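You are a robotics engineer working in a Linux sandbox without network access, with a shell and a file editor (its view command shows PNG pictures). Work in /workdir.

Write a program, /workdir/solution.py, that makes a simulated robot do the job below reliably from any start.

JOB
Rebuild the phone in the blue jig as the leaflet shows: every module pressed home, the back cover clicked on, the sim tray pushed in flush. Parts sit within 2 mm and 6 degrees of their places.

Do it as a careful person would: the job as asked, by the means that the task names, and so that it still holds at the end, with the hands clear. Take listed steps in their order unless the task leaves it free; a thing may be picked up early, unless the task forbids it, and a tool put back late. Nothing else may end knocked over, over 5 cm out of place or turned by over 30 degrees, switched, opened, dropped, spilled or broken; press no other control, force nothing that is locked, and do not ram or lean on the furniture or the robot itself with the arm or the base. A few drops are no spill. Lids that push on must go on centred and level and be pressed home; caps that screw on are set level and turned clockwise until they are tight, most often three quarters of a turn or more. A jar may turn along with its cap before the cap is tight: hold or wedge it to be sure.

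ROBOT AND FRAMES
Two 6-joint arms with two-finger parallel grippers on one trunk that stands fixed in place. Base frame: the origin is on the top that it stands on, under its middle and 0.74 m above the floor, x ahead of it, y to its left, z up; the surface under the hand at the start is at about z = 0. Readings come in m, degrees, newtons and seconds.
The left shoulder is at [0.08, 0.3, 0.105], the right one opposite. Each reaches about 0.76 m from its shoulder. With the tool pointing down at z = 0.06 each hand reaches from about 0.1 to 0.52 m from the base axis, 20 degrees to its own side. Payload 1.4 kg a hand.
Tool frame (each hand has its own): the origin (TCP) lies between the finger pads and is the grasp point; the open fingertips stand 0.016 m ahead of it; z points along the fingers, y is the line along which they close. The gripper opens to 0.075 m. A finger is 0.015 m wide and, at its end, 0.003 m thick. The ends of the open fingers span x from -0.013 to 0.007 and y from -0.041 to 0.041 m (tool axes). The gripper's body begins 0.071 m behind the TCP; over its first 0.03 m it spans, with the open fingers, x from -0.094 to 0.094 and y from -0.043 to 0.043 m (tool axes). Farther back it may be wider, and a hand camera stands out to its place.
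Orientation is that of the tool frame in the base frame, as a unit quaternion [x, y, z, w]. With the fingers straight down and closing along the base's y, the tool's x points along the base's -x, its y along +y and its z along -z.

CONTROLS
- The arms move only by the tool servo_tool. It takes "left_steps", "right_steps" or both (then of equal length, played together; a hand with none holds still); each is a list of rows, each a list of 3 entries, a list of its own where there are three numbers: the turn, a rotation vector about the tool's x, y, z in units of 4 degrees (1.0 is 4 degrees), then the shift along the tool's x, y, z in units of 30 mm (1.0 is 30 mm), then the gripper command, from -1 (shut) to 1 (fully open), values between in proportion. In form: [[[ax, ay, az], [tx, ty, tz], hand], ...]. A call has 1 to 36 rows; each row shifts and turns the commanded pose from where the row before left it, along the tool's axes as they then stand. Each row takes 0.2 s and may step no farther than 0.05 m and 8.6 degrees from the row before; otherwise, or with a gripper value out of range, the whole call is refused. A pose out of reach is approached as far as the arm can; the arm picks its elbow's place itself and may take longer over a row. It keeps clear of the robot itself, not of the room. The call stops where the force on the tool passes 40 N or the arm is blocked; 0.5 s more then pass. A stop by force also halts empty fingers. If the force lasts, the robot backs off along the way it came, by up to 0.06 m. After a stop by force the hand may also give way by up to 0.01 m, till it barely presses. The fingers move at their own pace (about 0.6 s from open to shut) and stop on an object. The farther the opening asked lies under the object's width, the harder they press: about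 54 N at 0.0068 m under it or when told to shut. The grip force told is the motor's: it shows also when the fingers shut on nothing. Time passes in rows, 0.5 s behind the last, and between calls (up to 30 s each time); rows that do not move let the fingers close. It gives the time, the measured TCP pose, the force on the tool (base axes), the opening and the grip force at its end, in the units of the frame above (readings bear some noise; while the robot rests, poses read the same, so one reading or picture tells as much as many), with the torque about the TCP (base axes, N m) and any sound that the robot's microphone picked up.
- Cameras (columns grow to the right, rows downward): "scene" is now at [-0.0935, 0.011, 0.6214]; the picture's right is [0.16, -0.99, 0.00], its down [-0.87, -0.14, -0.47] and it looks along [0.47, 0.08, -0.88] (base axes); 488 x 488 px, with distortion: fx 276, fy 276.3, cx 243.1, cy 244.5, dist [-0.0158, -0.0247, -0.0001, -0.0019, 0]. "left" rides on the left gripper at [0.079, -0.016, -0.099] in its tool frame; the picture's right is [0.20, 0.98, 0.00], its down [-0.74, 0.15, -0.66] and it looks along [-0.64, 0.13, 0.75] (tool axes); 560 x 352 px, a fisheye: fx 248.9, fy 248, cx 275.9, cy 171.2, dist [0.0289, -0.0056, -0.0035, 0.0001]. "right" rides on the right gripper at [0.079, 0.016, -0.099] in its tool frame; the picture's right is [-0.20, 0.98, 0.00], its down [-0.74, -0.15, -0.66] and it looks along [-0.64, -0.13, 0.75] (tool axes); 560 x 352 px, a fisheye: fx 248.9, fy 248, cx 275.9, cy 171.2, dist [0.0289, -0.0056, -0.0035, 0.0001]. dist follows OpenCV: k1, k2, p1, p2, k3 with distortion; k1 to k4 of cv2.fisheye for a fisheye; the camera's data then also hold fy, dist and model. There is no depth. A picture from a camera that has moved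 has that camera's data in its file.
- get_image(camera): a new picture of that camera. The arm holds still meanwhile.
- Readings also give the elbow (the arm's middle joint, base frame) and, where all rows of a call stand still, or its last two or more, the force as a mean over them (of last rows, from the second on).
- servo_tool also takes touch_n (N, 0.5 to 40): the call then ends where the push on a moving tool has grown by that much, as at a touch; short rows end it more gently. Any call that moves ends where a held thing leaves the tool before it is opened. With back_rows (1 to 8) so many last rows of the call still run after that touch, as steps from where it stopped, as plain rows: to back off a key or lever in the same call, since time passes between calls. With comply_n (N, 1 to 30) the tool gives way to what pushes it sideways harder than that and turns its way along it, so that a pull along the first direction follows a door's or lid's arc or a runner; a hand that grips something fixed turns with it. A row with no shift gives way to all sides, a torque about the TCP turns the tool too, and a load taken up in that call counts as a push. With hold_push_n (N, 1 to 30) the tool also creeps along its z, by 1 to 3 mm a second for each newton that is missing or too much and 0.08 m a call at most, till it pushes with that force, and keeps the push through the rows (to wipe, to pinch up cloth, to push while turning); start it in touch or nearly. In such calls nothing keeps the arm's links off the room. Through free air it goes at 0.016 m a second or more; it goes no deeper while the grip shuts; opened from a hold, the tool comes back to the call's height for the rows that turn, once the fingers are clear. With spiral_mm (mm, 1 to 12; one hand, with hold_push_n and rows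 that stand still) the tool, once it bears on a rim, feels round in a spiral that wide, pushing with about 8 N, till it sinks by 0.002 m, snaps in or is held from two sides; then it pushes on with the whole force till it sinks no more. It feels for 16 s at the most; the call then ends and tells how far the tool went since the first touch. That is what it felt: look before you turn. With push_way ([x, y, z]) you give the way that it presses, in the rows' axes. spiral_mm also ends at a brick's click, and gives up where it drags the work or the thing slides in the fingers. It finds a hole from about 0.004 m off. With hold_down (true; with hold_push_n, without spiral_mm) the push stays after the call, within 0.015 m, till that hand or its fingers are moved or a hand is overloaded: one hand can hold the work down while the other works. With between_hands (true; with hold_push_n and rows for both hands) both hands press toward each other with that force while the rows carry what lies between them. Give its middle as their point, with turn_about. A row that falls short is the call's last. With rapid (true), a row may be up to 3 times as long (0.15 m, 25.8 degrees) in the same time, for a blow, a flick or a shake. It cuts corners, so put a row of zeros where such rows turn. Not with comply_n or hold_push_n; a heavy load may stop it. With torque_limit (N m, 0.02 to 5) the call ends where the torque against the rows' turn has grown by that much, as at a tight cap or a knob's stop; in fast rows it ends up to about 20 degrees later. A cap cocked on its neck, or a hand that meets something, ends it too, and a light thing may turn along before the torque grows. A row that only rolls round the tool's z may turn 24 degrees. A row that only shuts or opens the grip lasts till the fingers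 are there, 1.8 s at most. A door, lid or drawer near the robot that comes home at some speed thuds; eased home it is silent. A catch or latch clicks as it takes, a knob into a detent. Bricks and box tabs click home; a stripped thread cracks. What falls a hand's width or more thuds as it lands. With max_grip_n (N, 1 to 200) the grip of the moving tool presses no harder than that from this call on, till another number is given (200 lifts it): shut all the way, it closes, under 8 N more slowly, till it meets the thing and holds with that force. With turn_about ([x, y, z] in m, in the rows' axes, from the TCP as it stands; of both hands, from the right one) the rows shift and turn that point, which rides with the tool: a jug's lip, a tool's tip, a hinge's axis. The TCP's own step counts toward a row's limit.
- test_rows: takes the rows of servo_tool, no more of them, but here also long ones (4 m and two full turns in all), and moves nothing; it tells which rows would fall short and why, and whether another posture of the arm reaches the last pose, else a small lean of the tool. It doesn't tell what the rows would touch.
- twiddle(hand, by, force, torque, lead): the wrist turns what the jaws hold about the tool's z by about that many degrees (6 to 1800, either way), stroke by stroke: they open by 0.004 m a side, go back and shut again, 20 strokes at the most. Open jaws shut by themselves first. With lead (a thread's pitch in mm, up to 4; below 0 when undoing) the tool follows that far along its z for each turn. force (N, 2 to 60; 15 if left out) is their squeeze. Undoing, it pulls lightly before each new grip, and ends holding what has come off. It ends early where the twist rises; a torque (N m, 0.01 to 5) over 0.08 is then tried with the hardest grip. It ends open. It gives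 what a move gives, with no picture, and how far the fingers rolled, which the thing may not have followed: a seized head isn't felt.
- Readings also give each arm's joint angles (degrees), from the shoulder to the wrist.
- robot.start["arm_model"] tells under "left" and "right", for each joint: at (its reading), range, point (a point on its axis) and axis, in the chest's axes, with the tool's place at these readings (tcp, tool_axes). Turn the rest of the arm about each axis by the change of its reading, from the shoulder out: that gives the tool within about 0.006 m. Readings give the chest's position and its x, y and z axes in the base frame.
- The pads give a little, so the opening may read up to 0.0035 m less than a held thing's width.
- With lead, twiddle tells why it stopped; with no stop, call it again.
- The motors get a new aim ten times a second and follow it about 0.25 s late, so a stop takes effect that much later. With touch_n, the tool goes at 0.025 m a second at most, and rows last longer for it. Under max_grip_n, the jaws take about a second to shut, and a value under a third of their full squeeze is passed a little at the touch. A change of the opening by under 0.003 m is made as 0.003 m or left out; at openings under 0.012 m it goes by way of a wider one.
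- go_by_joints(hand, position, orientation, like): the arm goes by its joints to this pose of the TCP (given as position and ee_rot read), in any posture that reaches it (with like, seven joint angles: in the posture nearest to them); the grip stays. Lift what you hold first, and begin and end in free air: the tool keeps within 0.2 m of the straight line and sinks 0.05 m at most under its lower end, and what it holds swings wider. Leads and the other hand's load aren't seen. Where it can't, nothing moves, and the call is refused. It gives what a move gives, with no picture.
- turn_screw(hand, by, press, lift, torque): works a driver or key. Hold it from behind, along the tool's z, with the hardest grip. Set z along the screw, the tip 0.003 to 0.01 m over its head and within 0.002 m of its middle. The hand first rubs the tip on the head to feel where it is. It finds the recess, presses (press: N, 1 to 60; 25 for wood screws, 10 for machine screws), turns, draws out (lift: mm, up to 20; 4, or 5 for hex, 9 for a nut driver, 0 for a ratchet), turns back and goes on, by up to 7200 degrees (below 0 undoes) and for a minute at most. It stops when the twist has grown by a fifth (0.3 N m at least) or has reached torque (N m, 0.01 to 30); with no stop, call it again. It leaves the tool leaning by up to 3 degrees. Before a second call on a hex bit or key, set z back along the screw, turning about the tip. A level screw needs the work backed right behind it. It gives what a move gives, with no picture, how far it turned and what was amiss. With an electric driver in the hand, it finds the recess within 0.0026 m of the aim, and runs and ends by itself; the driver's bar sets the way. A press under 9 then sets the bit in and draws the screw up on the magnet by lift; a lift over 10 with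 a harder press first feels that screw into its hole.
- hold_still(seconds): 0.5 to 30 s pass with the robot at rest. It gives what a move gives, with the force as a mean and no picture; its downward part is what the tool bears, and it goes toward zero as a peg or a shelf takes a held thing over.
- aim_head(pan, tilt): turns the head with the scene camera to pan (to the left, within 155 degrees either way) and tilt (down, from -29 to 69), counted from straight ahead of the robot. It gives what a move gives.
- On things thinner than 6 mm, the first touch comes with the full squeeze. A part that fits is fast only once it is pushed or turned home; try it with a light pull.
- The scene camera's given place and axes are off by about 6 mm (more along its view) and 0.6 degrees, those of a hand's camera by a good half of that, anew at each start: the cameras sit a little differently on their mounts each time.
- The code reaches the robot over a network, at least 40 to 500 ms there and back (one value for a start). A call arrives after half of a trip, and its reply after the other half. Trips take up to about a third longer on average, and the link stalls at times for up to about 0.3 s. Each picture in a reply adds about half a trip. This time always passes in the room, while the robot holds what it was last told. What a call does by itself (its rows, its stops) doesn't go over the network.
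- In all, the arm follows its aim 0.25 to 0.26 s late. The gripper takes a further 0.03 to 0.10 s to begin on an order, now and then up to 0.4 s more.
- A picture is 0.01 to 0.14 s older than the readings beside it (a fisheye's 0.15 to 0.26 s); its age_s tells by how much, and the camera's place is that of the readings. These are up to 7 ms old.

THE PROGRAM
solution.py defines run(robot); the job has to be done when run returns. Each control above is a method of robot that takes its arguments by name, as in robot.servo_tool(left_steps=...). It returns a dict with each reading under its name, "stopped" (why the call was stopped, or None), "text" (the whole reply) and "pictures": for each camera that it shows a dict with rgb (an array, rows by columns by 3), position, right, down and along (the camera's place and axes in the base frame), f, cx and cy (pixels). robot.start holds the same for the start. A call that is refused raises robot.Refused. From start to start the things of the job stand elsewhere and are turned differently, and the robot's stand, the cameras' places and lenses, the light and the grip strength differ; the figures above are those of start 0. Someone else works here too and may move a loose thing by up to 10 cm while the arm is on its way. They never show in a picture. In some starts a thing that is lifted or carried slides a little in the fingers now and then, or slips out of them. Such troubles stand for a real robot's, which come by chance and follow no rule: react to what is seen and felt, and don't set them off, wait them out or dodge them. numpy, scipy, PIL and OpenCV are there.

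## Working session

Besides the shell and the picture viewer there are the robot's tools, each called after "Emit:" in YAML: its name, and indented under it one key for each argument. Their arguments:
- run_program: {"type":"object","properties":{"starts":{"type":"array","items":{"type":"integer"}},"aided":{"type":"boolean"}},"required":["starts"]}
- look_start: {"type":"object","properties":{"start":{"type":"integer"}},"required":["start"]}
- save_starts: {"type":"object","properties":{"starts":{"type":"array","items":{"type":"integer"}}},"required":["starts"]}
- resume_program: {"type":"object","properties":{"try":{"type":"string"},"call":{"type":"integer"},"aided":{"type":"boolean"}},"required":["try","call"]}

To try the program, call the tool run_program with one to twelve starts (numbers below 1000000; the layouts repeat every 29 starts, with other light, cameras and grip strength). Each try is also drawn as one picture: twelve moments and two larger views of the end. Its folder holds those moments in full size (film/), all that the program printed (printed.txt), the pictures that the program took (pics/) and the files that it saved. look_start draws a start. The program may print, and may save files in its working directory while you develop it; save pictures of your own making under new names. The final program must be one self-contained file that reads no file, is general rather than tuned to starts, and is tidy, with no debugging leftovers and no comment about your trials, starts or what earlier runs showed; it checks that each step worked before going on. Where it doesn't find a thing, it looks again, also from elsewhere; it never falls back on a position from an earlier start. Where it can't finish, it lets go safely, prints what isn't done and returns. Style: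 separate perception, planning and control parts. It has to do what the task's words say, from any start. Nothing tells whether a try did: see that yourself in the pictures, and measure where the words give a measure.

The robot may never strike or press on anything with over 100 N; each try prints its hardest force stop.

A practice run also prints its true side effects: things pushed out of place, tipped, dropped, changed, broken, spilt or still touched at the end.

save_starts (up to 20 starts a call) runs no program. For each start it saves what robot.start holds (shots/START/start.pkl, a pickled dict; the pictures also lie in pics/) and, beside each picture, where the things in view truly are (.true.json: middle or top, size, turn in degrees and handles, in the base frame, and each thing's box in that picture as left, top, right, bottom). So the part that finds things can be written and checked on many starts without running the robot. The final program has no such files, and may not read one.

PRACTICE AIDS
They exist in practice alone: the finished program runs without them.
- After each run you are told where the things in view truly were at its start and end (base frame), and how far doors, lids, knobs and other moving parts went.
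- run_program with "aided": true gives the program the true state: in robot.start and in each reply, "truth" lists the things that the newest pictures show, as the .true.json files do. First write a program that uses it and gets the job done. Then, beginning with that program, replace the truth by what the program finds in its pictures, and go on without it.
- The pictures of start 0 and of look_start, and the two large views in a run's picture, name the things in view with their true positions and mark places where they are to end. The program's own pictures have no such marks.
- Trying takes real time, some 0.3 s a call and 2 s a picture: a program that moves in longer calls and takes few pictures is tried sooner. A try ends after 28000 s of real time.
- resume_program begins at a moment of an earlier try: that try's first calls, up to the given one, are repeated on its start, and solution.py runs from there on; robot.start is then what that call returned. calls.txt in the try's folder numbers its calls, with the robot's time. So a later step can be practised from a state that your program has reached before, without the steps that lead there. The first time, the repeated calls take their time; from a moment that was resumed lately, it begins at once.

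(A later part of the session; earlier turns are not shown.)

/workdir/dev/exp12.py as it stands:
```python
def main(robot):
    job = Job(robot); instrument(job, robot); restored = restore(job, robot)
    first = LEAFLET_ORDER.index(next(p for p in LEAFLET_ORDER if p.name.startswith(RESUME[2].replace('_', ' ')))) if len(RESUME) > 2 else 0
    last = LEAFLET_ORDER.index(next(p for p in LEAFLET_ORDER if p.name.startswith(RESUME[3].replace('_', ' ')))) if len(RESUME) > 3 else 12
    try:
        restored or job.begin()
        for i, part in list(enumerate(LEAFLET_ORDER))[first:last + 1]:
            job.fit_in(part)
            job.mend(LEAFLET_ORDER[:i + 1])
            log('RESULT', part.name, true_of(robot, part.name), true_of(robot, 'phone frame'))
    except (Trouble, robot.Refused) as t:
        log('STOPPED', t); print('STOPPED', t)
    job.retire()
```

```bash
cd /workdir && ls && wc -l src/*.py dev/harness.py dev/exp12.py && cat build.sh && cat src/a_geometry.py src/b_models.py
```

```text
build.sh
dev
pics
runs
shots
solution.py
src
start0
  138 src/a_geometry.py
  161 src/b_models.py
  334 src/c_vision.py
   50 src/d_search.py
  143 src/e_estimate.py
  275 src/f_scene.py
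  129 src/g_plan.py
  153 src/h_control.py
  383 src/i_job.py
   80 dev/harness.py
   13 dev/exp12.py
 1859 total
#!/bin/bash
# build.sh [experiment]  : with an argument appends the harness and dev/<experiment>.py; without, strips the dev lines
cd /workdir
if [ -n "$1" ]; then cat src/*.py dev/harness.py dev/$1.py > solution.py
else cat src/*.py | grep -vE '^ *log\(|# dev$' > solution.py; fi
python -m py_compile solution.py && rm -rf __pycache__
from collections import Counter
from dataclasses import dataclass, replace
from itertools import islice, product

import cv2
import numpy as np
import scipy.sparse as sparse
from scipy.optimize import least_squares
from scipy.spatial import ConvexHull
from scipy.spatial.transform import Rotation


# ----------------------------------------------------------------------------
# Geometry. Lengths are in mm, angles in degrees, poses are 4 x 4 matrices.
# ----------------------------------------------------------------------------

def pose(shift=(0, 0, 0), turn=(0, 0, 0)):
    """Pose from a shift and a rotation vector."""
    result = np.eye(4)
    result[:3, :3] = Rotation.from_rotvec(turn, degrees=True).as_matrix()
    result[:3, 3] = shift
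    return result


def flat_pose(x, y, z=0.0, yaw=0.0):
    return pose((x, y, z), (0, 0, yaw))


def hand_pose(point, yaw, pitch=0.0):
    """Fingers down at a point. At yaw 0 they close along y and the camera looks toward +x;
    a positive pitch leans the fingers the way the camera looks."""
    return flat_pose(*point, yaw) @ pose(turn=(0, 180 - pitch, 0))


def inverse(frame):
    result = np.eye(4)
    result[:3, :3] = frame[:3, :3].T
    result[:3, 3] = -frame[:3, :3].T @ frame[:3, 3]
    return result


def carry(frame, points):
    return np.asarray(points, float) @ frame[:3, :3].T + frame[:3, 3]


def turn_of(frame):
    return Rotation.from_matrix(frame[..., :3, :3]).as_rotvec(degrees=True)


def twist_of(frame):
    """Shift and rotation vector of a pose, as six numbers."""
    return np.r_[frame[:3, 3], turn_of(frame)]


def yaw_of(frame):
    return np.degrees(np.arctan2(frame[1, 0] - frame[0, 1], frame[0, 0] + frame[1, 1]))


def tilt_of(frame):
    return np.degrees(np.arccos(np.clip(frame[2, 2], -1, 1)))


def raised(frame, height):
    return pose((0, 0, height)) @ frame


def at_height(frame, height):
    return raised(frame, height - frame[2, 3])


def wrap(angle, period=360.0):
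    return (angle + period / 2) % period - period / 2


class Solid:
    """A convex piece of a model: the hull of some points, in one colour.
    With a `floor` colour it is a hollow in the pieces listed before it."""

    def __init__(self, points, colour, floor=None):
        points = np.asarray(points, float)
        planes = ConvexHull(points).equations
        planes = planes[np.unique(planes.round(5) + 0.0, axis=0, return_index=True)[1]]
        self.points, self.colour, self.floor = points, colour, floor
        self.normals, self.offsets = planes[:, :3], -planes[:, 3]
        low, high = points.min(0), points.max(0)
        steps = [np.linspace(a, b, 2 + int((b - a) / 20)) for a, b in zip(low, high)]
        self.cage = np.stack(np.meshgrid(*steps), -1).reshape(-1, 3)


def prism(outline, z0, z1, colour):
    return Solid([(x, y, z) for x, y in outline for z in (z0, z1)], colour)


def rounded(size_x, size_y, radius, steps=4):
    """Outline of a rectangle with round corners, counter-clockwise."""
    outline = []
    for quarter, (sx, sy) in enumerate([(1, 1), (-1, 1), (-1, -1), (1, -1)]):
        for angle in np.radians(90 * quarter + np.linspace(0, 90, steps if radius else 1)):
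            outline.append((sx * (size_x / 2 - radius) + radius * np.cos(angle),
                            sy * (size_y / 2 - radius) + radius * np.sin(angle)))
    return np.array(outline)


def box(x, y, size_x, size_y, z0, z1, colour, radius=0.0):
    return prism(rounded(size_x, size_y, radius) + (x, y), z0, z1, colour)


def span(x0, x1, y0, y1, z0, z1, colour):
    return box((x0 + x1) / 2, (y0 + y1) / 2, abs(x1 - x0), abs(y1 - y0), z0, z1, colour)


def disc(x, y, diameter, z0, z1, colour):
    angles = np.radians(np.arange(0, 360, 22.5))
    radius = 1.013 * diameter / 2
    return prism(np.c_[x + radius * np.cos(angles), y + radius * np.sin(angles)], z0, z1, colour)


def ring(outer, inner, z0, z1, colour):
    """The wall between two outlines with equally many points."""
    return [prism([outer[i - 1], outer[i], inner[i], inner[i - 1]], z0, z1, colour)
            for i in range(len(outer))]


def moved(solids, frame):
    return [Solid(carry(frame, solid.points), solid.colour, solid.floor) for solid in solids]


def surface(solids, places):
    """Height of the solids' top over level places."""
    heights = np.zeros(len(places))
    for solid in solids:
        near = np.flatnonzero(((places > solid.cage[0, :2]) & (places < solid.cage[-1, :2])).all(1))
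        gaps, slopes = solid.offsets - places[near] @ solid.normals[:, :2].T, solid.normals[:, 2]
        levels = gaps / np.where(abs(slopes) < 1e-6, 1e-6, slopes)
        top, bottom = levels[:, slopes > -1e-6].min(1), levels[:, slopes <= -1e-6].max(1)
        changed = (top > bottom) & (top > heights[near])
        heights[near[changed]] = (top if solid.floor is None else np.minimum(bottom, heights[near]))[changed]
    return heights


# ----------------------------------------------------------------------------
# Models of the things. Each has its origin in the middle of its underside and,
# once built in, its axes along the jig's: y toward the phone's camera end.
# ----------------------------------------------------------------------------

COLOURS = {
    "table": (185, 150, 100), "finger": (62, 60, 58), "blue": (55, 125, 215), "pad": (62, 62, 62),
    "screw": (205, 205, 205), "case": (165, 165, 165), "deck": (150, 152, 156), "rib": (62, 62, 64),
    "slot": (15, 15, 15), "pink": (200, 155, 170), "post": (170, 130, 140), "green": (40, 125, 70),
    "navy": (70, 95, 170), "chip": (65, 65, 68), "die": (100, 100, 108), "gold": (220, 175, 60),
    "steel": (200, 200, 202), "copper": (215, 125, 65), "white": (225, 225, 215), "black": (55, 55, 55),
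    "red": (190, 55, 50), "glass": (50, 52, 65), "yellow": (240, 200, 60), "orange": (230, 140, 40),
    "teal": (65, 165, 160), "print": (130, 130, 130),
}

POST_TOP = 14.0
DECK = 28.0
RIM = 30.0
POCKETS = [  # middle, size and floor
    (-5.5, -12.3, 43.5, 47.9, 25.4), (0, -57.1, 54.2, 12.1, 25.4), (-14, -43.7, 26.3, 12.7, 25.4),
    (6.4, -43.7, 12.7, 12.7, 25.5), (18.6, 55.1, 14.7, 14.4, 24.6), (1.9, 55.1, 13.4, 13.3, 25.1),
    (-16.6, 55, 18.2, 11.2, 25.2)]


def jig_solids():
    solids = [box(0, 0, 83.5, 180.2, 0, 5.7, "blue"), box(0, 0, 51.9, 144.5, 5.7, 22, "pad")]
    for a in (1, -1):
        solids.append(span(-16, 16, 66.6 * a, 72.2 * a, 5.7, 26.9, "blue"))
        for b in (1, -1):
            solids += [disc(34.2 * a, 82.4 * b, 5.6, 5.7, 7.5, "screw"),
                       span(30.6 * a, 36.1 * a, 44.2 * b, 58.2 * b, 5.7, 26.9, "blue")]
    outer, inner = rounded(56.75, 128.75, 3.75, 3), rounded(55, 127, 2.85, 3)
    solids += [box(0, 0, 60, 132, 22.4, DECK - 0.07, "case", 5.4), prism(inner, 26, DECK, "deck")]
    for x, y, size_x, size_y, _ in POCKETS:
        low, high = rounded(size_x, size_y, 0) + (x, y), rounded(size_x + 2.15, size_y + 2.15, 0) + (x, y)
        solids.append(Solid([(*p, DECK - 0.7) for p in low] + [(*p, DECK + 0.02) for p in high], "rib", "deck"))
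    for x, y, size_x, size_y, floor in POCKETS:
        solids.append(Solid(box(x, y, size_x, size_y, floor, DECK - 0.68, "rib").points, "rib", "deck"))
    solids += ring(outer, inner, 25, RIM, "rib")
    solids += [box(0, y, 55.2, 1.24, 27, 29.05, "rib") for y in (46.35, 12.2)]
    return solids + [span(-30.03, -29, 20.7, 37.5, 25.2, 27.15, "slot")]


def finger_solids(opening, margin=0.0):
    """Both fingers in the tip's axes: the tool's, moved to the middle of the fingertips' edge."""
    sections = [(-0.8, -6, 6, -0.14, 2.7), (-27.3, -30.7, 5.7, 0.83, 7.66), (-67.7, -56.7, 6, 3.3, 24.4)]
    corners = [[(x, 0.5065 * opening + y, z + margin) for x in (back - margin, front + margin)
                for y in (inner - margin, outer + margin)] for z, back, front, inner, outer in sections]
    return [Solid(np.array(lower + upper) * (1, side, 1), "finger")
            for side in (1, -1) for lower, upper in zip(corners, corners[1:])]


TIP_IN_TOOL = pose((-0.8, 0, 16.5))
TIP_LENGTH = 12.0
WIDEST = 75.0
PALM = [span(-30, 9, -80, 80, -96, -62, "finger")]


@dataclass(eq=False)
class Part:
    """`grips` are ways to hold it, best first: the axis across which the fingers close, the place
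    of the fingertips' middle, and the width there. `post` is its stand's place and size on its
    rest. It looks the same after a turn by `symmetry`, and its underside is `hollow` so deep."""
    name: str
    solids: list
    rest: str
    post: tuple
    seat: tuple
    grips: list
    snaps: bool = True
    symmetry: float = 360.0
    hollow: float = 0.0

    def __post_init__(self):
        self.size = np.ptp(np.vstack([solid.points for solid in self.solids]), axis=0)
        self.top = self.height((0, 0))
        half = self.size[:2] / 2 - 0.6
        grid = np.stack(np.meshgrid(*[np.linspace(-end, end, 2 + int(end)) for end in half]), -1).reshape(-1, 2)
        grid = grid[surface(self.solids, grid) > 0]
        self.sole = np.c_[grid, self.hollow * (abs(grid) < half - 0.1).all(1)]

    def height(self, place):
        return surface(self.solids, np.array([place[:2]], float))[0]


def both_ways(size_x, size_y, z):
    return [("y", (0, 0, z), size_y), ("x", (0, 0, z), size_x)]


def camera_solids(side, barrel, glass, colour):
    return [box(0, 0, side, side, 0, 5.1, "steel"), disc(0, 0, barrel, 1, 7.8, colour), disc(0, 0, glass, 1, 7.9, "glass")]


PORT_BOARD = Part(
    "port board",
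    [box(0, 0, 53.7, 11.5, 0, 1.35, "navy"), box(22.3, 2.2, 7.6, 6.3, 0.5, 2.3, "gold"),
     box(11, 0, 6, 7.9, 0.5, 4.3, "chip"), box(0, -1.5, 8.4, 7.4, 0.5, 4.2, "steel"),
     box(-17.1, 0, 11.9, 7.9, 0.5, 4.3, "chip")],
    "module rest", (-45.1, -42.1, 34.6, 7.6, 14), (0, -57.1, 25.4),
    [("y", (0, 0, -1.4), 11.5), ("y", (-17.1, 0, 1.4), 7.9), ("y", (13, 0, 1.4), 7.9)])
MAIN_BOARD = Part(
    "main board",
    [box(0, 0, 53.7, 32.1, 0, 1.6, "green"), box(-10, 0, 23, 19, 1, 3.65, "chip"), box(-10, 0, 12.1, 12.2, 1, 3.75, "die"),
     box(15, 8, 13.8, 9.9, 1, 3.55, "chip"), box(22.3, -11.2, 6.6, 6, 1, 1.9, "gold")],
    "board rest", (-45, 30, 39.5, 20.5, 14.3), (0, 29.3, DECK), both_ways(53.7, 32, -1.2) + [("y", (-10, 0, 1.6), 19)])
RADIO_SHIELD = Part(
    "radio shield",
    [box(0, 0, 16.8, 12.9, 0, 2.8, "copper", 1.5)] + [box(x, 0, 1.1, 1.1, 1, 2.83, "black") for x in (-4, 4)],
    "board rest", (60.1, -40.1, 10.4, 7.4, 16), (15, 37.3, 29.5), both_ways(17, 13, 0), symmetry=180, hollow=2)
SHIELD_PLATE = Part(
    "shield plate",
    [box(0, 0, 26.1, 22.1, 0, 3, "steel", 1.5)] +
    [box(x, y, 1.1, 1.1, 1, 3.03, "black") for x in (-8, 0, 8) for y in (-6, 6)],
    "board rest", (-55, -28.2, 17.2, 14.5, 16), (-10, 29.3, 29.5), both_ways(26, 22, 0), symmetry=180, hollow=2)
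EARPIECE = Part(
    "earpiece", [box(0, 0, 17.1, 9.9, 0, 6, "white", 0.8), box(0, 0, 12.8, 4.8, 1, 6.05, "chip")],
    "board rest", (60.2, -2.1, 11.4, 7.2, 14), (-16.6, 55, 25.2), both_ways(17, 10, 3), snaps=False, symmetry=180)
SMALL_CAMERA = Part(
    "small camera", camera_solids(11.5, 10.1, 5.75, "red"),
    "board rest", (60.2, 36, 7.7, 7.9, 14), (1.9, 55.1, 25.1), both_ways(11.5, 11.5, 2.3), symmetry=90)
LARGE_CAMERA = Part(
    "large camera", camera_solids(12.5, 10.9, 6.7, "black"),
    "board rest", (18, 36, 8.6, 8.3, 14), (18.6, 55.1, 24.6), both_ways(12.5, 12.5, 2.3), symmetry=90)
MOTOR = Part(
    "vibration motor", [disc(0, 0, 11.3, 0, 5.7, "gold"), disc(0, 0, 7, 1, 5.8, "chip")],
    "module rest", (14.1, -2, 7.6, 7.5, 14), (6.4, -43.7, 25.5), both_ways(11.3, 11.3, 2.7), snaps=False, symmetry=0.1)
LOUDSPEAKER = Part(
    "loudspeaker", [box(0, 0, 25.7, 11.9, 0, 6.4, "black", 1), box(0, 0, 18.3, 8.3, 1, 6.5, "steel")],
    "module rest", (14.1, -42.1, 17.8, 7.7, 14), (-14, -43.7, 25.4), both_ways(25.7, 12, 3.2), symmetry=180)
BATTERY = Part(
    "battery", [span(-21.25, 21.25, -23.6, 17.4, 0, 6, "chip"), span(-21.25, 21.25, 17.4, 23.6, 0, 6, "yellow")],
    "module rest", (-46.1, 24.2, 28, 33, 14), (-5.5, -12.3, 25.4), both_ways(42.5, 47, 2.8)[::-1], snaps=False)
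LINK_STRIP = Part(
    "link strip",
    [box(0, 0, 8.4, 76, 0, 2.25, "orange")] + [box(0, y, 7.9, 7.7, 2.25, 4.6, "steel") for y in (-34.2, 34.2)],
    "module rest", (60.3, 4, 5.4, 47.4, 14), (22.3, -18, 28.1),
    [("x", (0, y, -0.5), 8.4) for y in (0, -18, 18, -32, 32)], symmetry=180)
BACK_COVER = Part(
    "back cover",
    [box(0, 0, 59.5, 132, 0, 7.6, "teal", 5.7), box(10.6, 54.7, 33.8, 18.2, 1, 7.7, "black", 4.7),
     disc(18.9, 54.7, 12.1, 1, 7.8, "steel"), disc(2.5, 54.7, 10.8, 1, 7.8, "steel"),
     disc(18.9, 54.7, 9.4, 1, 7.85, "glass"), disc(2.5, 54.7, 8.35, 1, 7.85, "glass")],
    None, None, (0, 0, DECK), [("x", (0, y, 2.5), 60) for y in (0, -25, 25)], hollow=5)
SIM_TRAY = Part(
    "sim tray",
    [span(-12.6, 15.1, -8.05, 8.05, 0, 1.45, "steel"), span(-15.1, -12.6, -8, 8, 0, 1.75, "teal"),
     span(-8, 7.8, -5.5, 5.5, 0.5, 1.55, "white"), span(-2.8, 6.3, -3.85, 3.85, 0.5, 1.6, "gold")],
    "board rest", (2, -28.2, 19.8, 11.5, 14), (-15, 29.1, 25.1), [("y", (-10, 0, -3.2), 16)], snaps=False)

LEAFLET_ORDER = [PORT_BOARD, MAIN_BOARD, RADIO_SHIELD, SHIELD_PLATE, EARPIECE, SMALL_CAMERA, LARGE_CAMERA,
                 MOTOR, LOUDSPEAKER, BATTERY, LINK_STRIP, BACK_COVER, SIM_TRAY]


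def rest_solids(name):
    return [box(0, 0, 170, 120, 0, 6, "pink")] + [
        box(*part.post[:4], 6, part.post[4], "post") for part in LEAFLET_ORDER if part.rest == name]


FIXTURES = {"jig": jig_solids(), "board rest": rest_solids("board rest"), "module rest": rest_solids("module rest")}
```

```bash
cd /workdir && cat src/h_control.py
```

```text
# ----------------------------------------------------------------------------
# Control: one hand, moved in true coordinates.
# ----------------------------------------------------------------------------

class Hand:
    """The soft joints trail their command by a `slack`, which is tracked and allowed for.
    The first joint, which bears no weight, also trails its motor by some backlash."""

    ROWS_PER_CALL = 36
    BACKLASH = 0.13
    USUAL_SLACK = np.array([0.24, 0.3, 0.15, 0.1, 0.07, 0.08])
    STIFFNESS = np.array([24.4, 24.4, 24.4, 12.0, 12.0, 12.0])
    MOST_SLACK = np.array([0.7, 1.0, 1.0, 0.8, 0.5, 0.5])

    def __init__(self, robot, side, estimate):
        self.robot, self.side, self.estimate = robot, side, estimate
        self.chain = estimate.chains[side]
        self.sounds = []
        self._read(robot.start, robot.start[f"{side}_joint angles"][0])
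        self.slack = np.zeros(6)
        picture = robot.start["pictures"][side]
        self.lens = Lens(picture)
        self.mount = inverse(camera_pose(picture)) @ self.chain.forward(self.angles) @ TIP_IN_TOOL
        self.asked_opening = self.opening

    def _read(self, reply, swing):
        tool = np.eye(4)
        tool[:3, :3] = Rotation.from_quat(reply[f"{self.side}_ee_rot"]).as_matrix()
        tool[:3, 3] = np.multiply(reply[f"{self.side}_position"], 1000)
        self.angles = self.chain.solve(tool, np.array(reply[f"{self.side}_joint angles"])[self.chain.used])
        self.angles[0] += np.clip(swing - self.angles[0], -self.BACKLASH, self.BACKLASH)
        self.opening = reply[f"{self.side}_opening"] * 1000
        self.sounds += [sound for sound in ("snap", "pop") if sound in (reply.get("heard") or "")]

    @property
    def tip(self):
        return self.estimate.tip(self.side, self.angles)

    @property
    def camera(self):
        return self.tip @ inverse(self.mount)

    def picture(self):
        return self.robot.get_image(camera=self.side)["pictures"][self.side]["rgb"].astype(np.float32)

    def _rows(self, commands):
        grip = float(np.clip(2 * self.asked_opening / WIDEST - 1, -1, 1))
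        tools = self.chain.forward(np.array([self.angles + self.slack, *commands]))
        return {f"{self.side}_steps": [[(turn_of(step) / 4).tolist(), (step[:3, 3] / 30).tolist(), grip]
                                       for step in np.linalg.inv(tools[:-1]) @ tools[1:]]}

    def _play(self, commands, **options):
        """Run through joint commands, one to a row. Returns why it stopped early, if it did."""
        for first in range(0, len(commands), self.ROWS_PER_CALL):
            batch = commands[first:first + self.ROWS_PER_CALL]
            swing = self.angles[0]
            for command in batch:
                swing = np.clip(swing, command[0] - 3 * self.BACKLASH, command[0] + 3 * self.BACKLASH)
            reply = self.robot.servo_tool(**self._rows(batch), **options)
            self._read(reply, swing)
            if reply["stopped"] or "out of reach" in reply["text"]:
                self.slack = np.zeros(6)
                return reply["stopped"] or "out of reach"
            self.slack = batch[-1] - self.angles
        return None

    def _path(self, tips, pace, turning=7):
        """Joint angles that take the wrist along straight lines, turning the way that the joints allow."""
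        ends = self.estimate.angles(self.side, tips)
        if np.isnan(ends).any():
            raise Trouble(f"the {self.side} hand cannot reach so far")
        path = [self.angles]
        for end in ends:
            samples = self.chain.forward(np.linspace(path[-1], end, 9))
            steps = np.linalg.inv(samples[:-1]) @ samples[1:]
            length, turn = (8 * np.linalg.norm(part, axis=1).max() for part in (steps[:, :3, 3], turn_of(steps)))
            seeds = np.linspace(path[-1], end, int(max(length / pace, turn / turning)) + 2)
            line = self.chain.forward(seeds)
            guide = np.c_[(line @ self.chain.roll_centre)[:, :2, 3], line[:, 2, 3]]
            line[:, :3, 3] += np.linspace(guide[0], guide[-1], len(line)) - guide
            angles = self.chain.solve(line, seeds)
            path += list(np.where(np.isnan(angles), seeds, angles)[1:])

    def _lead(self, path):
        """Commands for a path: each joint is led by the slack that its direction takes."""
        slack, commands = self.slack.clip(-self.MOST_SLACK, self.MOST_SLACK), []
        for before, angles in zip(path, path[1:]):
            change = angles - before
            slack = slack + (np.sign(change) * self.USUAL_SLACK - slack) * np.minimum(abs(change) / 0.08, 1)
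            commands.append(angles + slack)
        return commands

    def can_reach(self, *tips):
        """Ask the robot whether the arm gets through these poses without meeting itself."""
        path = self._path(tips, 400, 40)[1:]
        return "fall short" not in self.robot.test_rows(**self._rows(path))["text"]

    def move(self, *tips, opening=None, pace=30.0, free=True):
        """Move through true tip poses. A move through `free` air also corrects the tracked slack."""
        if opening is not None:
            self.asked_opening = opening
        step = twist_of(inverse(self.tip) @ tips[-1])
        self.estimate.stir(self.side, np.linalg.norm(step[:3]) + 2 * np.linalg.norm(step[3:]))
        path = self._path(tips, pace)
        commands = self._lead(path)
        stopped = self._play(commands + commands[-1:])
        if stopped:
            raise Trouble(f"the {self.side} hand did not get through: {stopped}")
        if free:
            self.slack += 0.3 * (commands[-1] - path[-1] - self.slack)
            self.slack = self.slack.clip(-self.MOST_SLACK, self.MOST_SLACK)

    def miss(self, goal):
        """How far the tip is off a goal: sideways, and in height."""
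        offset = self.tip[:3, 3] - goal[:3, 3]
        return np.linalg.norm(offset[:2]), abs(offset[2])

    def settle(self, goal, tolerance, tries=8):
        """Move to a goal and correct by the readings until it is met (sideways, and in height)."""
        for _ in range(tries):
            if np.less(self.miss(goal), tolerance).all():
                break
            self.move(goal, pace=6)

    def grip(self, opening, force=None, ease=False):
        """Move the fingers alone. To `ease` is to stop pressing on what the hand touches as well."""
        self.asked_opening = opening
        self.estimate.stir(self.side, 5)
        command = self.angles + (0 if ease else self.slack)
        self._play([command] * (4 if force else 1), **({"max_grip_n": force} if force else {}))

    def close_on(self, width, force):
        """Shut the fingers. Returns whether they hold something of this width, which the pads narrow a little."""
        self.grip(0, force)
        return abs(self.opening - width + 0.7) < 1.5

    def push(self, forces, until=None):
        """Push on what the tip touches with one force after another, then ease off.
        With `until`, stop as soon as that sound is heard, and return whether it was."""
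        base, heard = self.angles + self.slack, len(self.sounds)
        tips = self.chain.forward(self.angles + 0.01 * np.eye(7, 6)) @ TIP_IN_TOOL
        commands = base + forces @ (tips[:6, :3, 3] - tips[6, :3, 3]).T / 0.01 / self.STIFFNESS
        for batch in commands[:, None] if until else [commands]:
            ramps = zip([self.angles + self.slack, *batch], batch)
            stopped = self._play([row for before, after in ramps for row in ((before + after) / 2, after, after)])
            if stopped or until in self.sounds[heard:]:
                break
        if not stopped:
            self._play(list(np.linspace(self.angles + self.slack, base, 5)[1:]) + [base])
        return until in self.sounds[heard:]
```

```bash
cd /workdir && cat src/i_job.py
```

```text
# ----------------------------------------------------------------------------
# Control: the steps of the job.
# ----------------------------------------------------------------------------

ATTEMPTS = 6
GRIP_FORCE = 15.0
PROUD = 1.2  # how high a part that snaps in rests until it is pressed
SNAPPING = np.outer((9, 15, 21, 27, 33), (0, 0, -1))
SEATING = np.outer((10, 20), (0, 0, -1))
RUBBING = np.array([(0, 0, -6), (0, -6, -6), (6, 0, -6), (-6, 0, -6), (0, 6, -6), (0, 0, -6)])


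class Job:
    def __init__(self, robot):
        start = robot.start
        self.robot = robot
        self.estimate = Estimate({side: Chain(start["arm_model"][side], start["chest position"]) for side in ("left", "right")})
        self.scene = Scene(robot, self.estimate)
        self.hands = {side: Hand(robot, side, self.estimate) for side in self.estimate.chains}
        self.busy = None
        self.grasp = self.taken_from = None
        self.misses = Counter()

    # Getting about

    def seat(self, part):
        return self.estimate.place("jig") @ flat_pose(*part.seat)

    def take_turn(self, side=None):
        """Clear the other hand, or both, out of the way."""
        if self.busy not in (side, None):
            self.travel(self.hands[self.busy], PARKING[self.busy])
        self.busy = side
        return self.hands.get(side)

    def travel(self, hand, goal, opening=None):
        """Up, over and down to a goal."""
        if hand.tip[2, 3] < TRAVEL_HEIGHT - 12:
            hand.move(at_height(hand.tip, TRAVEL_HEIGHT), pace=10)
        route = [at_height(tip, TRAVEL_HEIGHT) for tip in (hand.tip, goal) if tip[2, 3] < TRAVEL_HEIGHT - 3]
        hand.move(*route, goal, opening=opening)

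    def align(self, hand, goal, look, tolerance, tries=4):
        """Move and look in turns until the hand is at a goal, which the looks may shift."""
        for _ in range(tries):
            hand.settle(goal(), np.multiply(tolerance, 0.8))
            look()
            if np.less(hand.miss(goal()), tolerance).all():
                return True
        return False

    def reachable(self, side, tips):
        """Whether a hand can come down to all of these poses, with some room to spare."""
        hand, route = self.take_turn(side), []
        for tip in tips:
            inward = hand.chain.points[0] - tip[:3, 3]
            above = at_height(tip, max(TRAVEL_HEIGHT, tip[2, 3]))
            route += [above, pose((*(6 * inward[:2] / np.linalg.norm(inward[:2])), -3)) @ tip, above]
        return hand.can_reach(*route)

    # Looking

    def begin(self):
        """Lift the hands over whatever stands near them, and get to know them and the table."""
        for side, hand in self.hands.items():
            hand.move(pose((*(hand.tip - PARKING[side])[:2, 3], 0)) @ PARKING[side], PARKING[side], opening=WIDEST)
            first = self.robot.start["pictures"][side]["rgb"].astype(np.float32)
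            if not (self.scene.calibrate(hand, first) or self.scene.calibrate(hand, hand.picture())):
                raise Trouble(f"the {side} camera does not show its fingers")
        self.survey()

    def survey(self):
        """With the hands away, find the large things on the table, if need be with the head turned."""
        self.take_turn()
        in_use = {"jig", *(where.holder for where in self.scene.parts.values())}
        missing = [name for name in (*FIXTURES, BACK_COVER.name) if name in in_use]
        for turn in (0, 20, -20):
            missing = self.scene.survey(self.scene.overview(turn), missing)
            if not missing:
                return
        if missing != [BACK_COVER.name]:
            raise Trouble(f"the {missing[0]} is nowhere to be seen")

    def look(self, hand, fixture, part=None, freedom=None):
        """Make sure of a fixture. Returns a part's pose on its holder, or None if it does not show there."""
        for _ in range(2):
            sighting = self.scene.look(hand, fixture, part, freedom)
            if sighting.fixture:
                return sighting.part
        raise Trouble(f"the {fixture} is not where it was")

    def watch_part(self, hand, part):
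        """See that a part lies where it is thought to, and follow it if it has shifted."""
        where = self.scene.parts[part]
        seen = self.look(hand, where.holder, part, TUMBLED if where.astray else LYING)
        if seen is None:
            raise Trouble(f"the {part.name} is not where it was")
        self.scene.follow(part, seen, hand.camera[:3, 3])

    def watch_load(self, hand, part):
        """Look at the jig, and follow the part if two looks agree that it has slid in the fingers."""
        where = self.scene.parts[part]
        for _ in range(2):
            seen = self.look(hand, "jig", part, abs(np.kron(np.eye(2), where.pose[:3, :3].T)) @ HELD)
            if seen is not None: log("drift", (seen - where.pose)[:3, 3], turn_of(seen @ inverse(where.pose)))  # dev
            if seen is None or alike(part, seen, where.pose, 1.6, 5):
                return
        log("ADOPT")
        where.pose = seen

    def find(self, part, centre):
        """Search around a place for a part, from one side after another."""
        for side, tip in viewpoints(self.estimate, centre):
            if self.reachable(side, [tip]):
                self.travel(self.hands[side], tip, WIDEST)
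                place = self.scene.search(self.hands[side], part, centre)
                if place is not None:
                    return self.scene.note(part, place)
        raise Trouble(f"the {part.name} is nowhere to be seen")

    # Taking and setting down

    def choose(self, part, places):
        """The best grasp with which a hand can take a part at the first place and bring it to the others."""
        relief = self.scene.relief(part)
        ways = sorted(grasps(self.estimate, part, places), key=lambda way: way.cost + 7 * self.misses[part, way.kind])
        for grasp in islice(filter(None, (with_room(way, places[0], relief) for way in ways)), 14):
            if self.reachable(grasp.side, [place @ grasp.pose for place in places]):
                return grasp
        return None

    def pick(self, part, grasp):
        hand = self.take_turn(grasp.side)

        def goal():
            return self.scene.place_of(part) @ grasp.pose

        def look():
            self.watch_part(hand, part)

        self.travel(hand, at_height(goal(), TRAVEL_HEIGHT), grasp.opening)
        look()
        hand.move(raised(goal(), part.size[2] - grasp.pose[2, 3] + 6))
        look()
        self.align(hand, goal, look, (0.9, 0.6))
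        if grasp.spare < 1:
            hand.move(raised(goal(), -2), pace=2, free=False)
        self.grasp, self.taken_from = grasp, self.scene.place_of(part)
        if not hand.close_on(grasp.width, GRIP_FORCE):
            self.misses[part, grasp.kind] += 1
            hand.grip(grasp.opening)
            raise Trouble(f"the fingers missed the {part.name}")
        off = twist_of(inverse(goal()) @ hand.tip) * (1, 0, grasp.spare >= 1, 0, 1, 0)
        log("held off", off)
        self.scene.parts[part] = Whereabouts(hand.side, inverse(grasp.pose @ pose(off[:3], off[3:])))
        hand.move(raised(hand.tip, 12), pace=6)

    def set_down(self, part, place):
        """Lay the held part down at a place."""
        hand, held = self.hands[self.grasp.side], self.scene.parts[part].pose
        self.travel(hand, raised(place, 8) @ inverse(held))
        hand.move(raised(place, -2) @ inverse(held), pace=2, free=False)
        self.scene.note(part, at_height(hand.tip @ held, place[2, 3]))
        hand.grip(self.grasp.opening, ease=True)
        hand.move(raised(hand.tip, 20), pace=8)

    def fetch(self, part):
        """Take a part so that it can be put in, by way of a stopover if the wrist cannot turn that far."""
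        for _ in range(3):
            here, seat = self.scene.place_of(part), self.seat(part)
            if part is SIM_TRAY:
                seat = seat @ pose((-part.size[0] - 10, 0, 0))
            grasp = self.choose(part, [here, seat])
            if grasp:
                return self.pick(part, grasp)
            self.take_turn()
            clearance = self.scene.clearance(self.scene.overview(), part)
            for place in stopovers(self.estimate, part, here, seat, clearance)[:8]:
                grasp = self.choose(part, [place, seat]) and self.choose(part, [here, place])
                if grasp:
                    self.pick(part, grasp)
                    self.set_down(part, place)
                    break
            else:
                break
        raise Trouble(f"no hand can take the {part.name} where it lies")

    # Building in

    def lay_in(self, part):
        """Let the held part go just over its seat, as low as the opening fingers have room."""
        hand, where, width = self.take_turn(self.grasp.side), self.scene.parts[part], self.grasp.width

        def goal(height):
            return raised(self.seat(part), height) @ inverse(where.pose)

        def look():
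            self.watch_load(hand, part)

        def drop():
            return max(headroom(self.scene.relief(part), goal(0), width, width + LETTING_GO) + 1.5, PROUD * part.snaps) + 0.35

        self.travel(hand, at_height(goal(0), TRAVEL_HEIGHT - 5))
        look()
        hover = max(drop() + 1.5, RIM + 3 - part.seat[2])
        hand.move(goal(hover + 2))
        self.align(hand, lambda: goal(hover), look, (0.9, 1.6), 2)
        height = drop()
        log("drop", height, "hover", hover)
        if not any(self.align(hand, lambda: goal(height), look, tolerance) for tolerance in ((0.5, 0.85), (0.9, 1.1))):
            raise Trouble(f"the {part.name} does not come to rest over its seat")
        log("release", hand.tip[:3, 3] - goal(height)[:3, 3])
        hand.grip(width + LETTING_GO)
        self.scene.parts[part] = Whereabouts("jig", raised(flat_pose(*part.seat), PROUD * part.snaps))
        hand.move(raised(hand.tip, 12), pace=6)
        seen = self.look(hand, "jig", part, LANDED)
        if seen is not None and not alike(part, seen, self.scene.parts[part].pose, 3, 15):
            raise Trouble(f"the {part.name} has landed beside its seat")

    def press(self, part, grasp):
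        """Press a part home with the shut fingers. Rubbing it to and fro takes it off a pocket's edge.
        It is home when it snaps; without a snap, when it is felt and seen to lie in its seat."""
        hand, seated = self.take_turn(grasp.side), flat_pose(*part.seat)
        self.scene.parts[part] = Whereabouts("jig", seated)
        tip = pressing_pose(seated @ grasp.pose, part.seat, self.scene.solids_of("jig"))

        def goal(height):
            return raised(self.estimate.place("jig") @ tip, height)

        if hand.miss(goal(0))[0] > 15:
            self.travel(hand, goal(15))
        hand.move(goal(8), opening=0)
        if hand.opening > 2:
            hand.grip(0)
        self.align(hand, lambda: goal(4.5), lambda: self.look(hand, "jig"), (0.9, 1.5))
        hand.move(goal(-2), pace=3, free=False)
        log("touch", (hand.tip - goal(0))[:3, 3])
        for attempt in range(3):
            if attempt or not part.snaps:
                hand.push(RUBBING @ self.estimate.place("jig")[:3, :3].T)
            snapped = hand.push(SNAPPING if part.snaps else SEATING, until="snap")
            height = hand.tip[2, 3] - goal(0)[2, 3]
            log("after", (hand.tip - goal(0))[:3, 3], snapped)
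            if snapped or height < (-1.5 if part.snaps else 1.1):
                break
        hand.move(raised(hand.tip, 15), pace=8)
        hand.grip(grasp.opening); self.look(hand, "jig", part, LANDED)  # dev
        if not snapped:
            hand.grip(grasp.opening)
            seen = self.look(hand, "jig", part, LANDED)
            in_place = not part.snaps if seen is None else alike(part, seen, seated, 2, 8)
            if not (in_place and -1.5 < height < 1.1):
                raise Trouble(f"the {part.name} does not go home")

    def insert(self, part):
        """Put the held tray's inner end into its slot. It is aimed high, since a blocked end slides down."""
        hand, where = self.take_turn(self.grasp.side), self.scene.parts[part]

        def goal(out, height):
            return self.seat(part) @ pose((-part.size[0] - out, 0, height)) @ inverse(where.pose)

        def look():
            self.watch_load(hand, part)

        self.travel(hand, goal(14, 2))
        look()
        for height in (0.8, 1.8, 0.2, 2.5):
            self.align(hand, lambda: goal(5, height), look, (0.5, 0.6))
            for out in (2, -1, -4, -7):
                hand.move(goal(out, height), pace=2, free=False)
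                log("insert", out, (hand.tip - goal(out, 0))[:3, 3])
            if np.less(hand.miss(goal(-7, 0)), (2.5, 2.2)).all():
                break
        else:
            hand.move(goal(14, 2), pace=6)
            raise Trouble(f"the {part.name} does not go into its slot")
        hand.move(goal(-12, 0), pace=2, free=False)
        self.scene.parts[part] = Whereabouts("jig", flat_pose(*part.seat) @ pose((12 - part.size[0], 0, 0)))
        hand.grip(self.grasp.width + LETTING_GO)
        hand.move(pose(-24 * self.seat(part)[:3, 0]) @ hand.tip, pace=6)
        if self.look(hand, "jig", part, SLIDING) is None:
            raise Trouble(f"the {part.name} has not stayed in its slot")

    def push_flush(self, part):
        """Push the tray in with a corner of the shut fingers, until they reach the phone's side."""
        def goal(out):
            return self.estimate.place("jig") @ pose((-out, 0, 0)) @ tip

        for tip, side in product(pushing_poses(flat_pose(*part.seat)), sorted(self.hands, key=lambda side: side != self.busy)):
            if strain(self.estimate, side, [[goal(26), goal(0)]])[0] < np.inf and self.reachable(side, [goal(26)]):
                break
        else:
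            raise Trouble(f"no hand can push the {part.name}")
        hand = self.hands[side]
        if hand.miss(goal(26))[0] < 30:
            hand.move(goal(26), opening=0)
        else:
            self.travel(hand, goal(26), 0)
        for forces in ((5, 10), (10, 20)):
            self.align(hand, lambda: goal(23), lambda: self.look(hand, "jig"), (1, 1))
            for out in (17, 11, 5, -2):
                hand.move(goal(out), pace=2, free=False)
            inward = self.seat(part)[:3, 0]
            hand.push(np.outer(forces, inward))
            short = (goal(0) - hand.tip)[:3, 3] @ inward
            log("pushed", (hand.tip - goal(0))[:3, 3], short)
            hand.move(goal(23), pace=6)
            if abs(short) < 1.3:
                self.scene.parts[part] = Whereabouts("jig", flat_pose(*part.seat))
                hand.grip(45); self.look(hand, "jig", part, SLIDING)  # dev
                return
        raise Trouble(f"the {part.name} does not go in flush")

    def build_in(self, part):
        """Do whatever is left to do for a part, from where it is now."""
        def on_its_seat():
            where, shift = self.scene.parts[part], np.array([20, 2.5]) if part is SIM_TRAY else 2.5
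            return where.holder == "jig" and (abs(where.pose[:2, 3] - part.seat[:2]) < shift).all() and \
                abs(wrap(yaw_of(where.pose), part.symmetry)) < 8 and where.pose[2, 3] > part.seat[2] - 3

        if self.scene.parts[part].holder not in self.hands and not on_its_seat():
            self.fetch(part)
        if self.scene.parts[part].holder in self.hands:
            (self.insert if part is SIM_TRAY else self.lay_in)(part)
        if part is SIM_TRAY:
            self.push_flush(part)
        else:
            self.press(part, self.grasp)

    def recover(self, part):
        """After a mishap, find out anew where the part and everything else is."""
        hand = self.hands.get(self.scene.parts[part].holder)
        if hand and not hand.close_on(self.grasp.width, GRIP_FORCE):
            self.scene.note(part, flat_pose(*hand.tip[:2, 3]))
            hand.grip(self.grasp.width + LETTING_GO)
            hand = None
        self.survey()
        if hand is None:
            self.find(part, self.scene.place_of(part)[:3, 3])

    def fit_in(self, part):
        for attempt in range(ATTEMPTS):
            try:
                if attempt:
                    self.recover(part)
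                return self.build_in(part)
            except (Trouble, self.robot.Refused) as trouble:
                print(f"Trouble with the {part.name}: {trouble}")
                log("TROUBLE", part.name, trouble)
        raise Trouble(f"the {part.name} is still not in after {ATTEMPTS} attempts")

    def mend(self, parts):
        """Press the parts that snap in once more, if one has been heard to pop out."""
        if any("pop" in hand.sounds for hand in self.hands.values()):
            for hand in self.hands.values():
                hand.sounds.clear()
            for part in parts:
                if part.snaps:
                    self.press(part, grasps(self.estimate, part, [self.seat(part)])[0])

    def retire(self):
        """Put back what is still in a hand, and take the hands away."""
        for part, where in list(self.scene.parts.items()):
            if where.holder in self.hands:
                self.set_down(part, self.taken_from)
        self.take_turn()


def run(robot):
    job, done = Job(robot), []
    try:
        job.begin()
        for part in LEAFLET_ORDER:
            job.fit_in(part)
            done.append(part)
            job.mend(done)
    except (Trouble, robot.Refused) as trouble:
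        print(f"Stopped, because {trouble}.")
        print("Not built in:", ", ".join(part.name for part in LEAFLET_ORDER[len(done):]))
    finally:
        job.retire()
```

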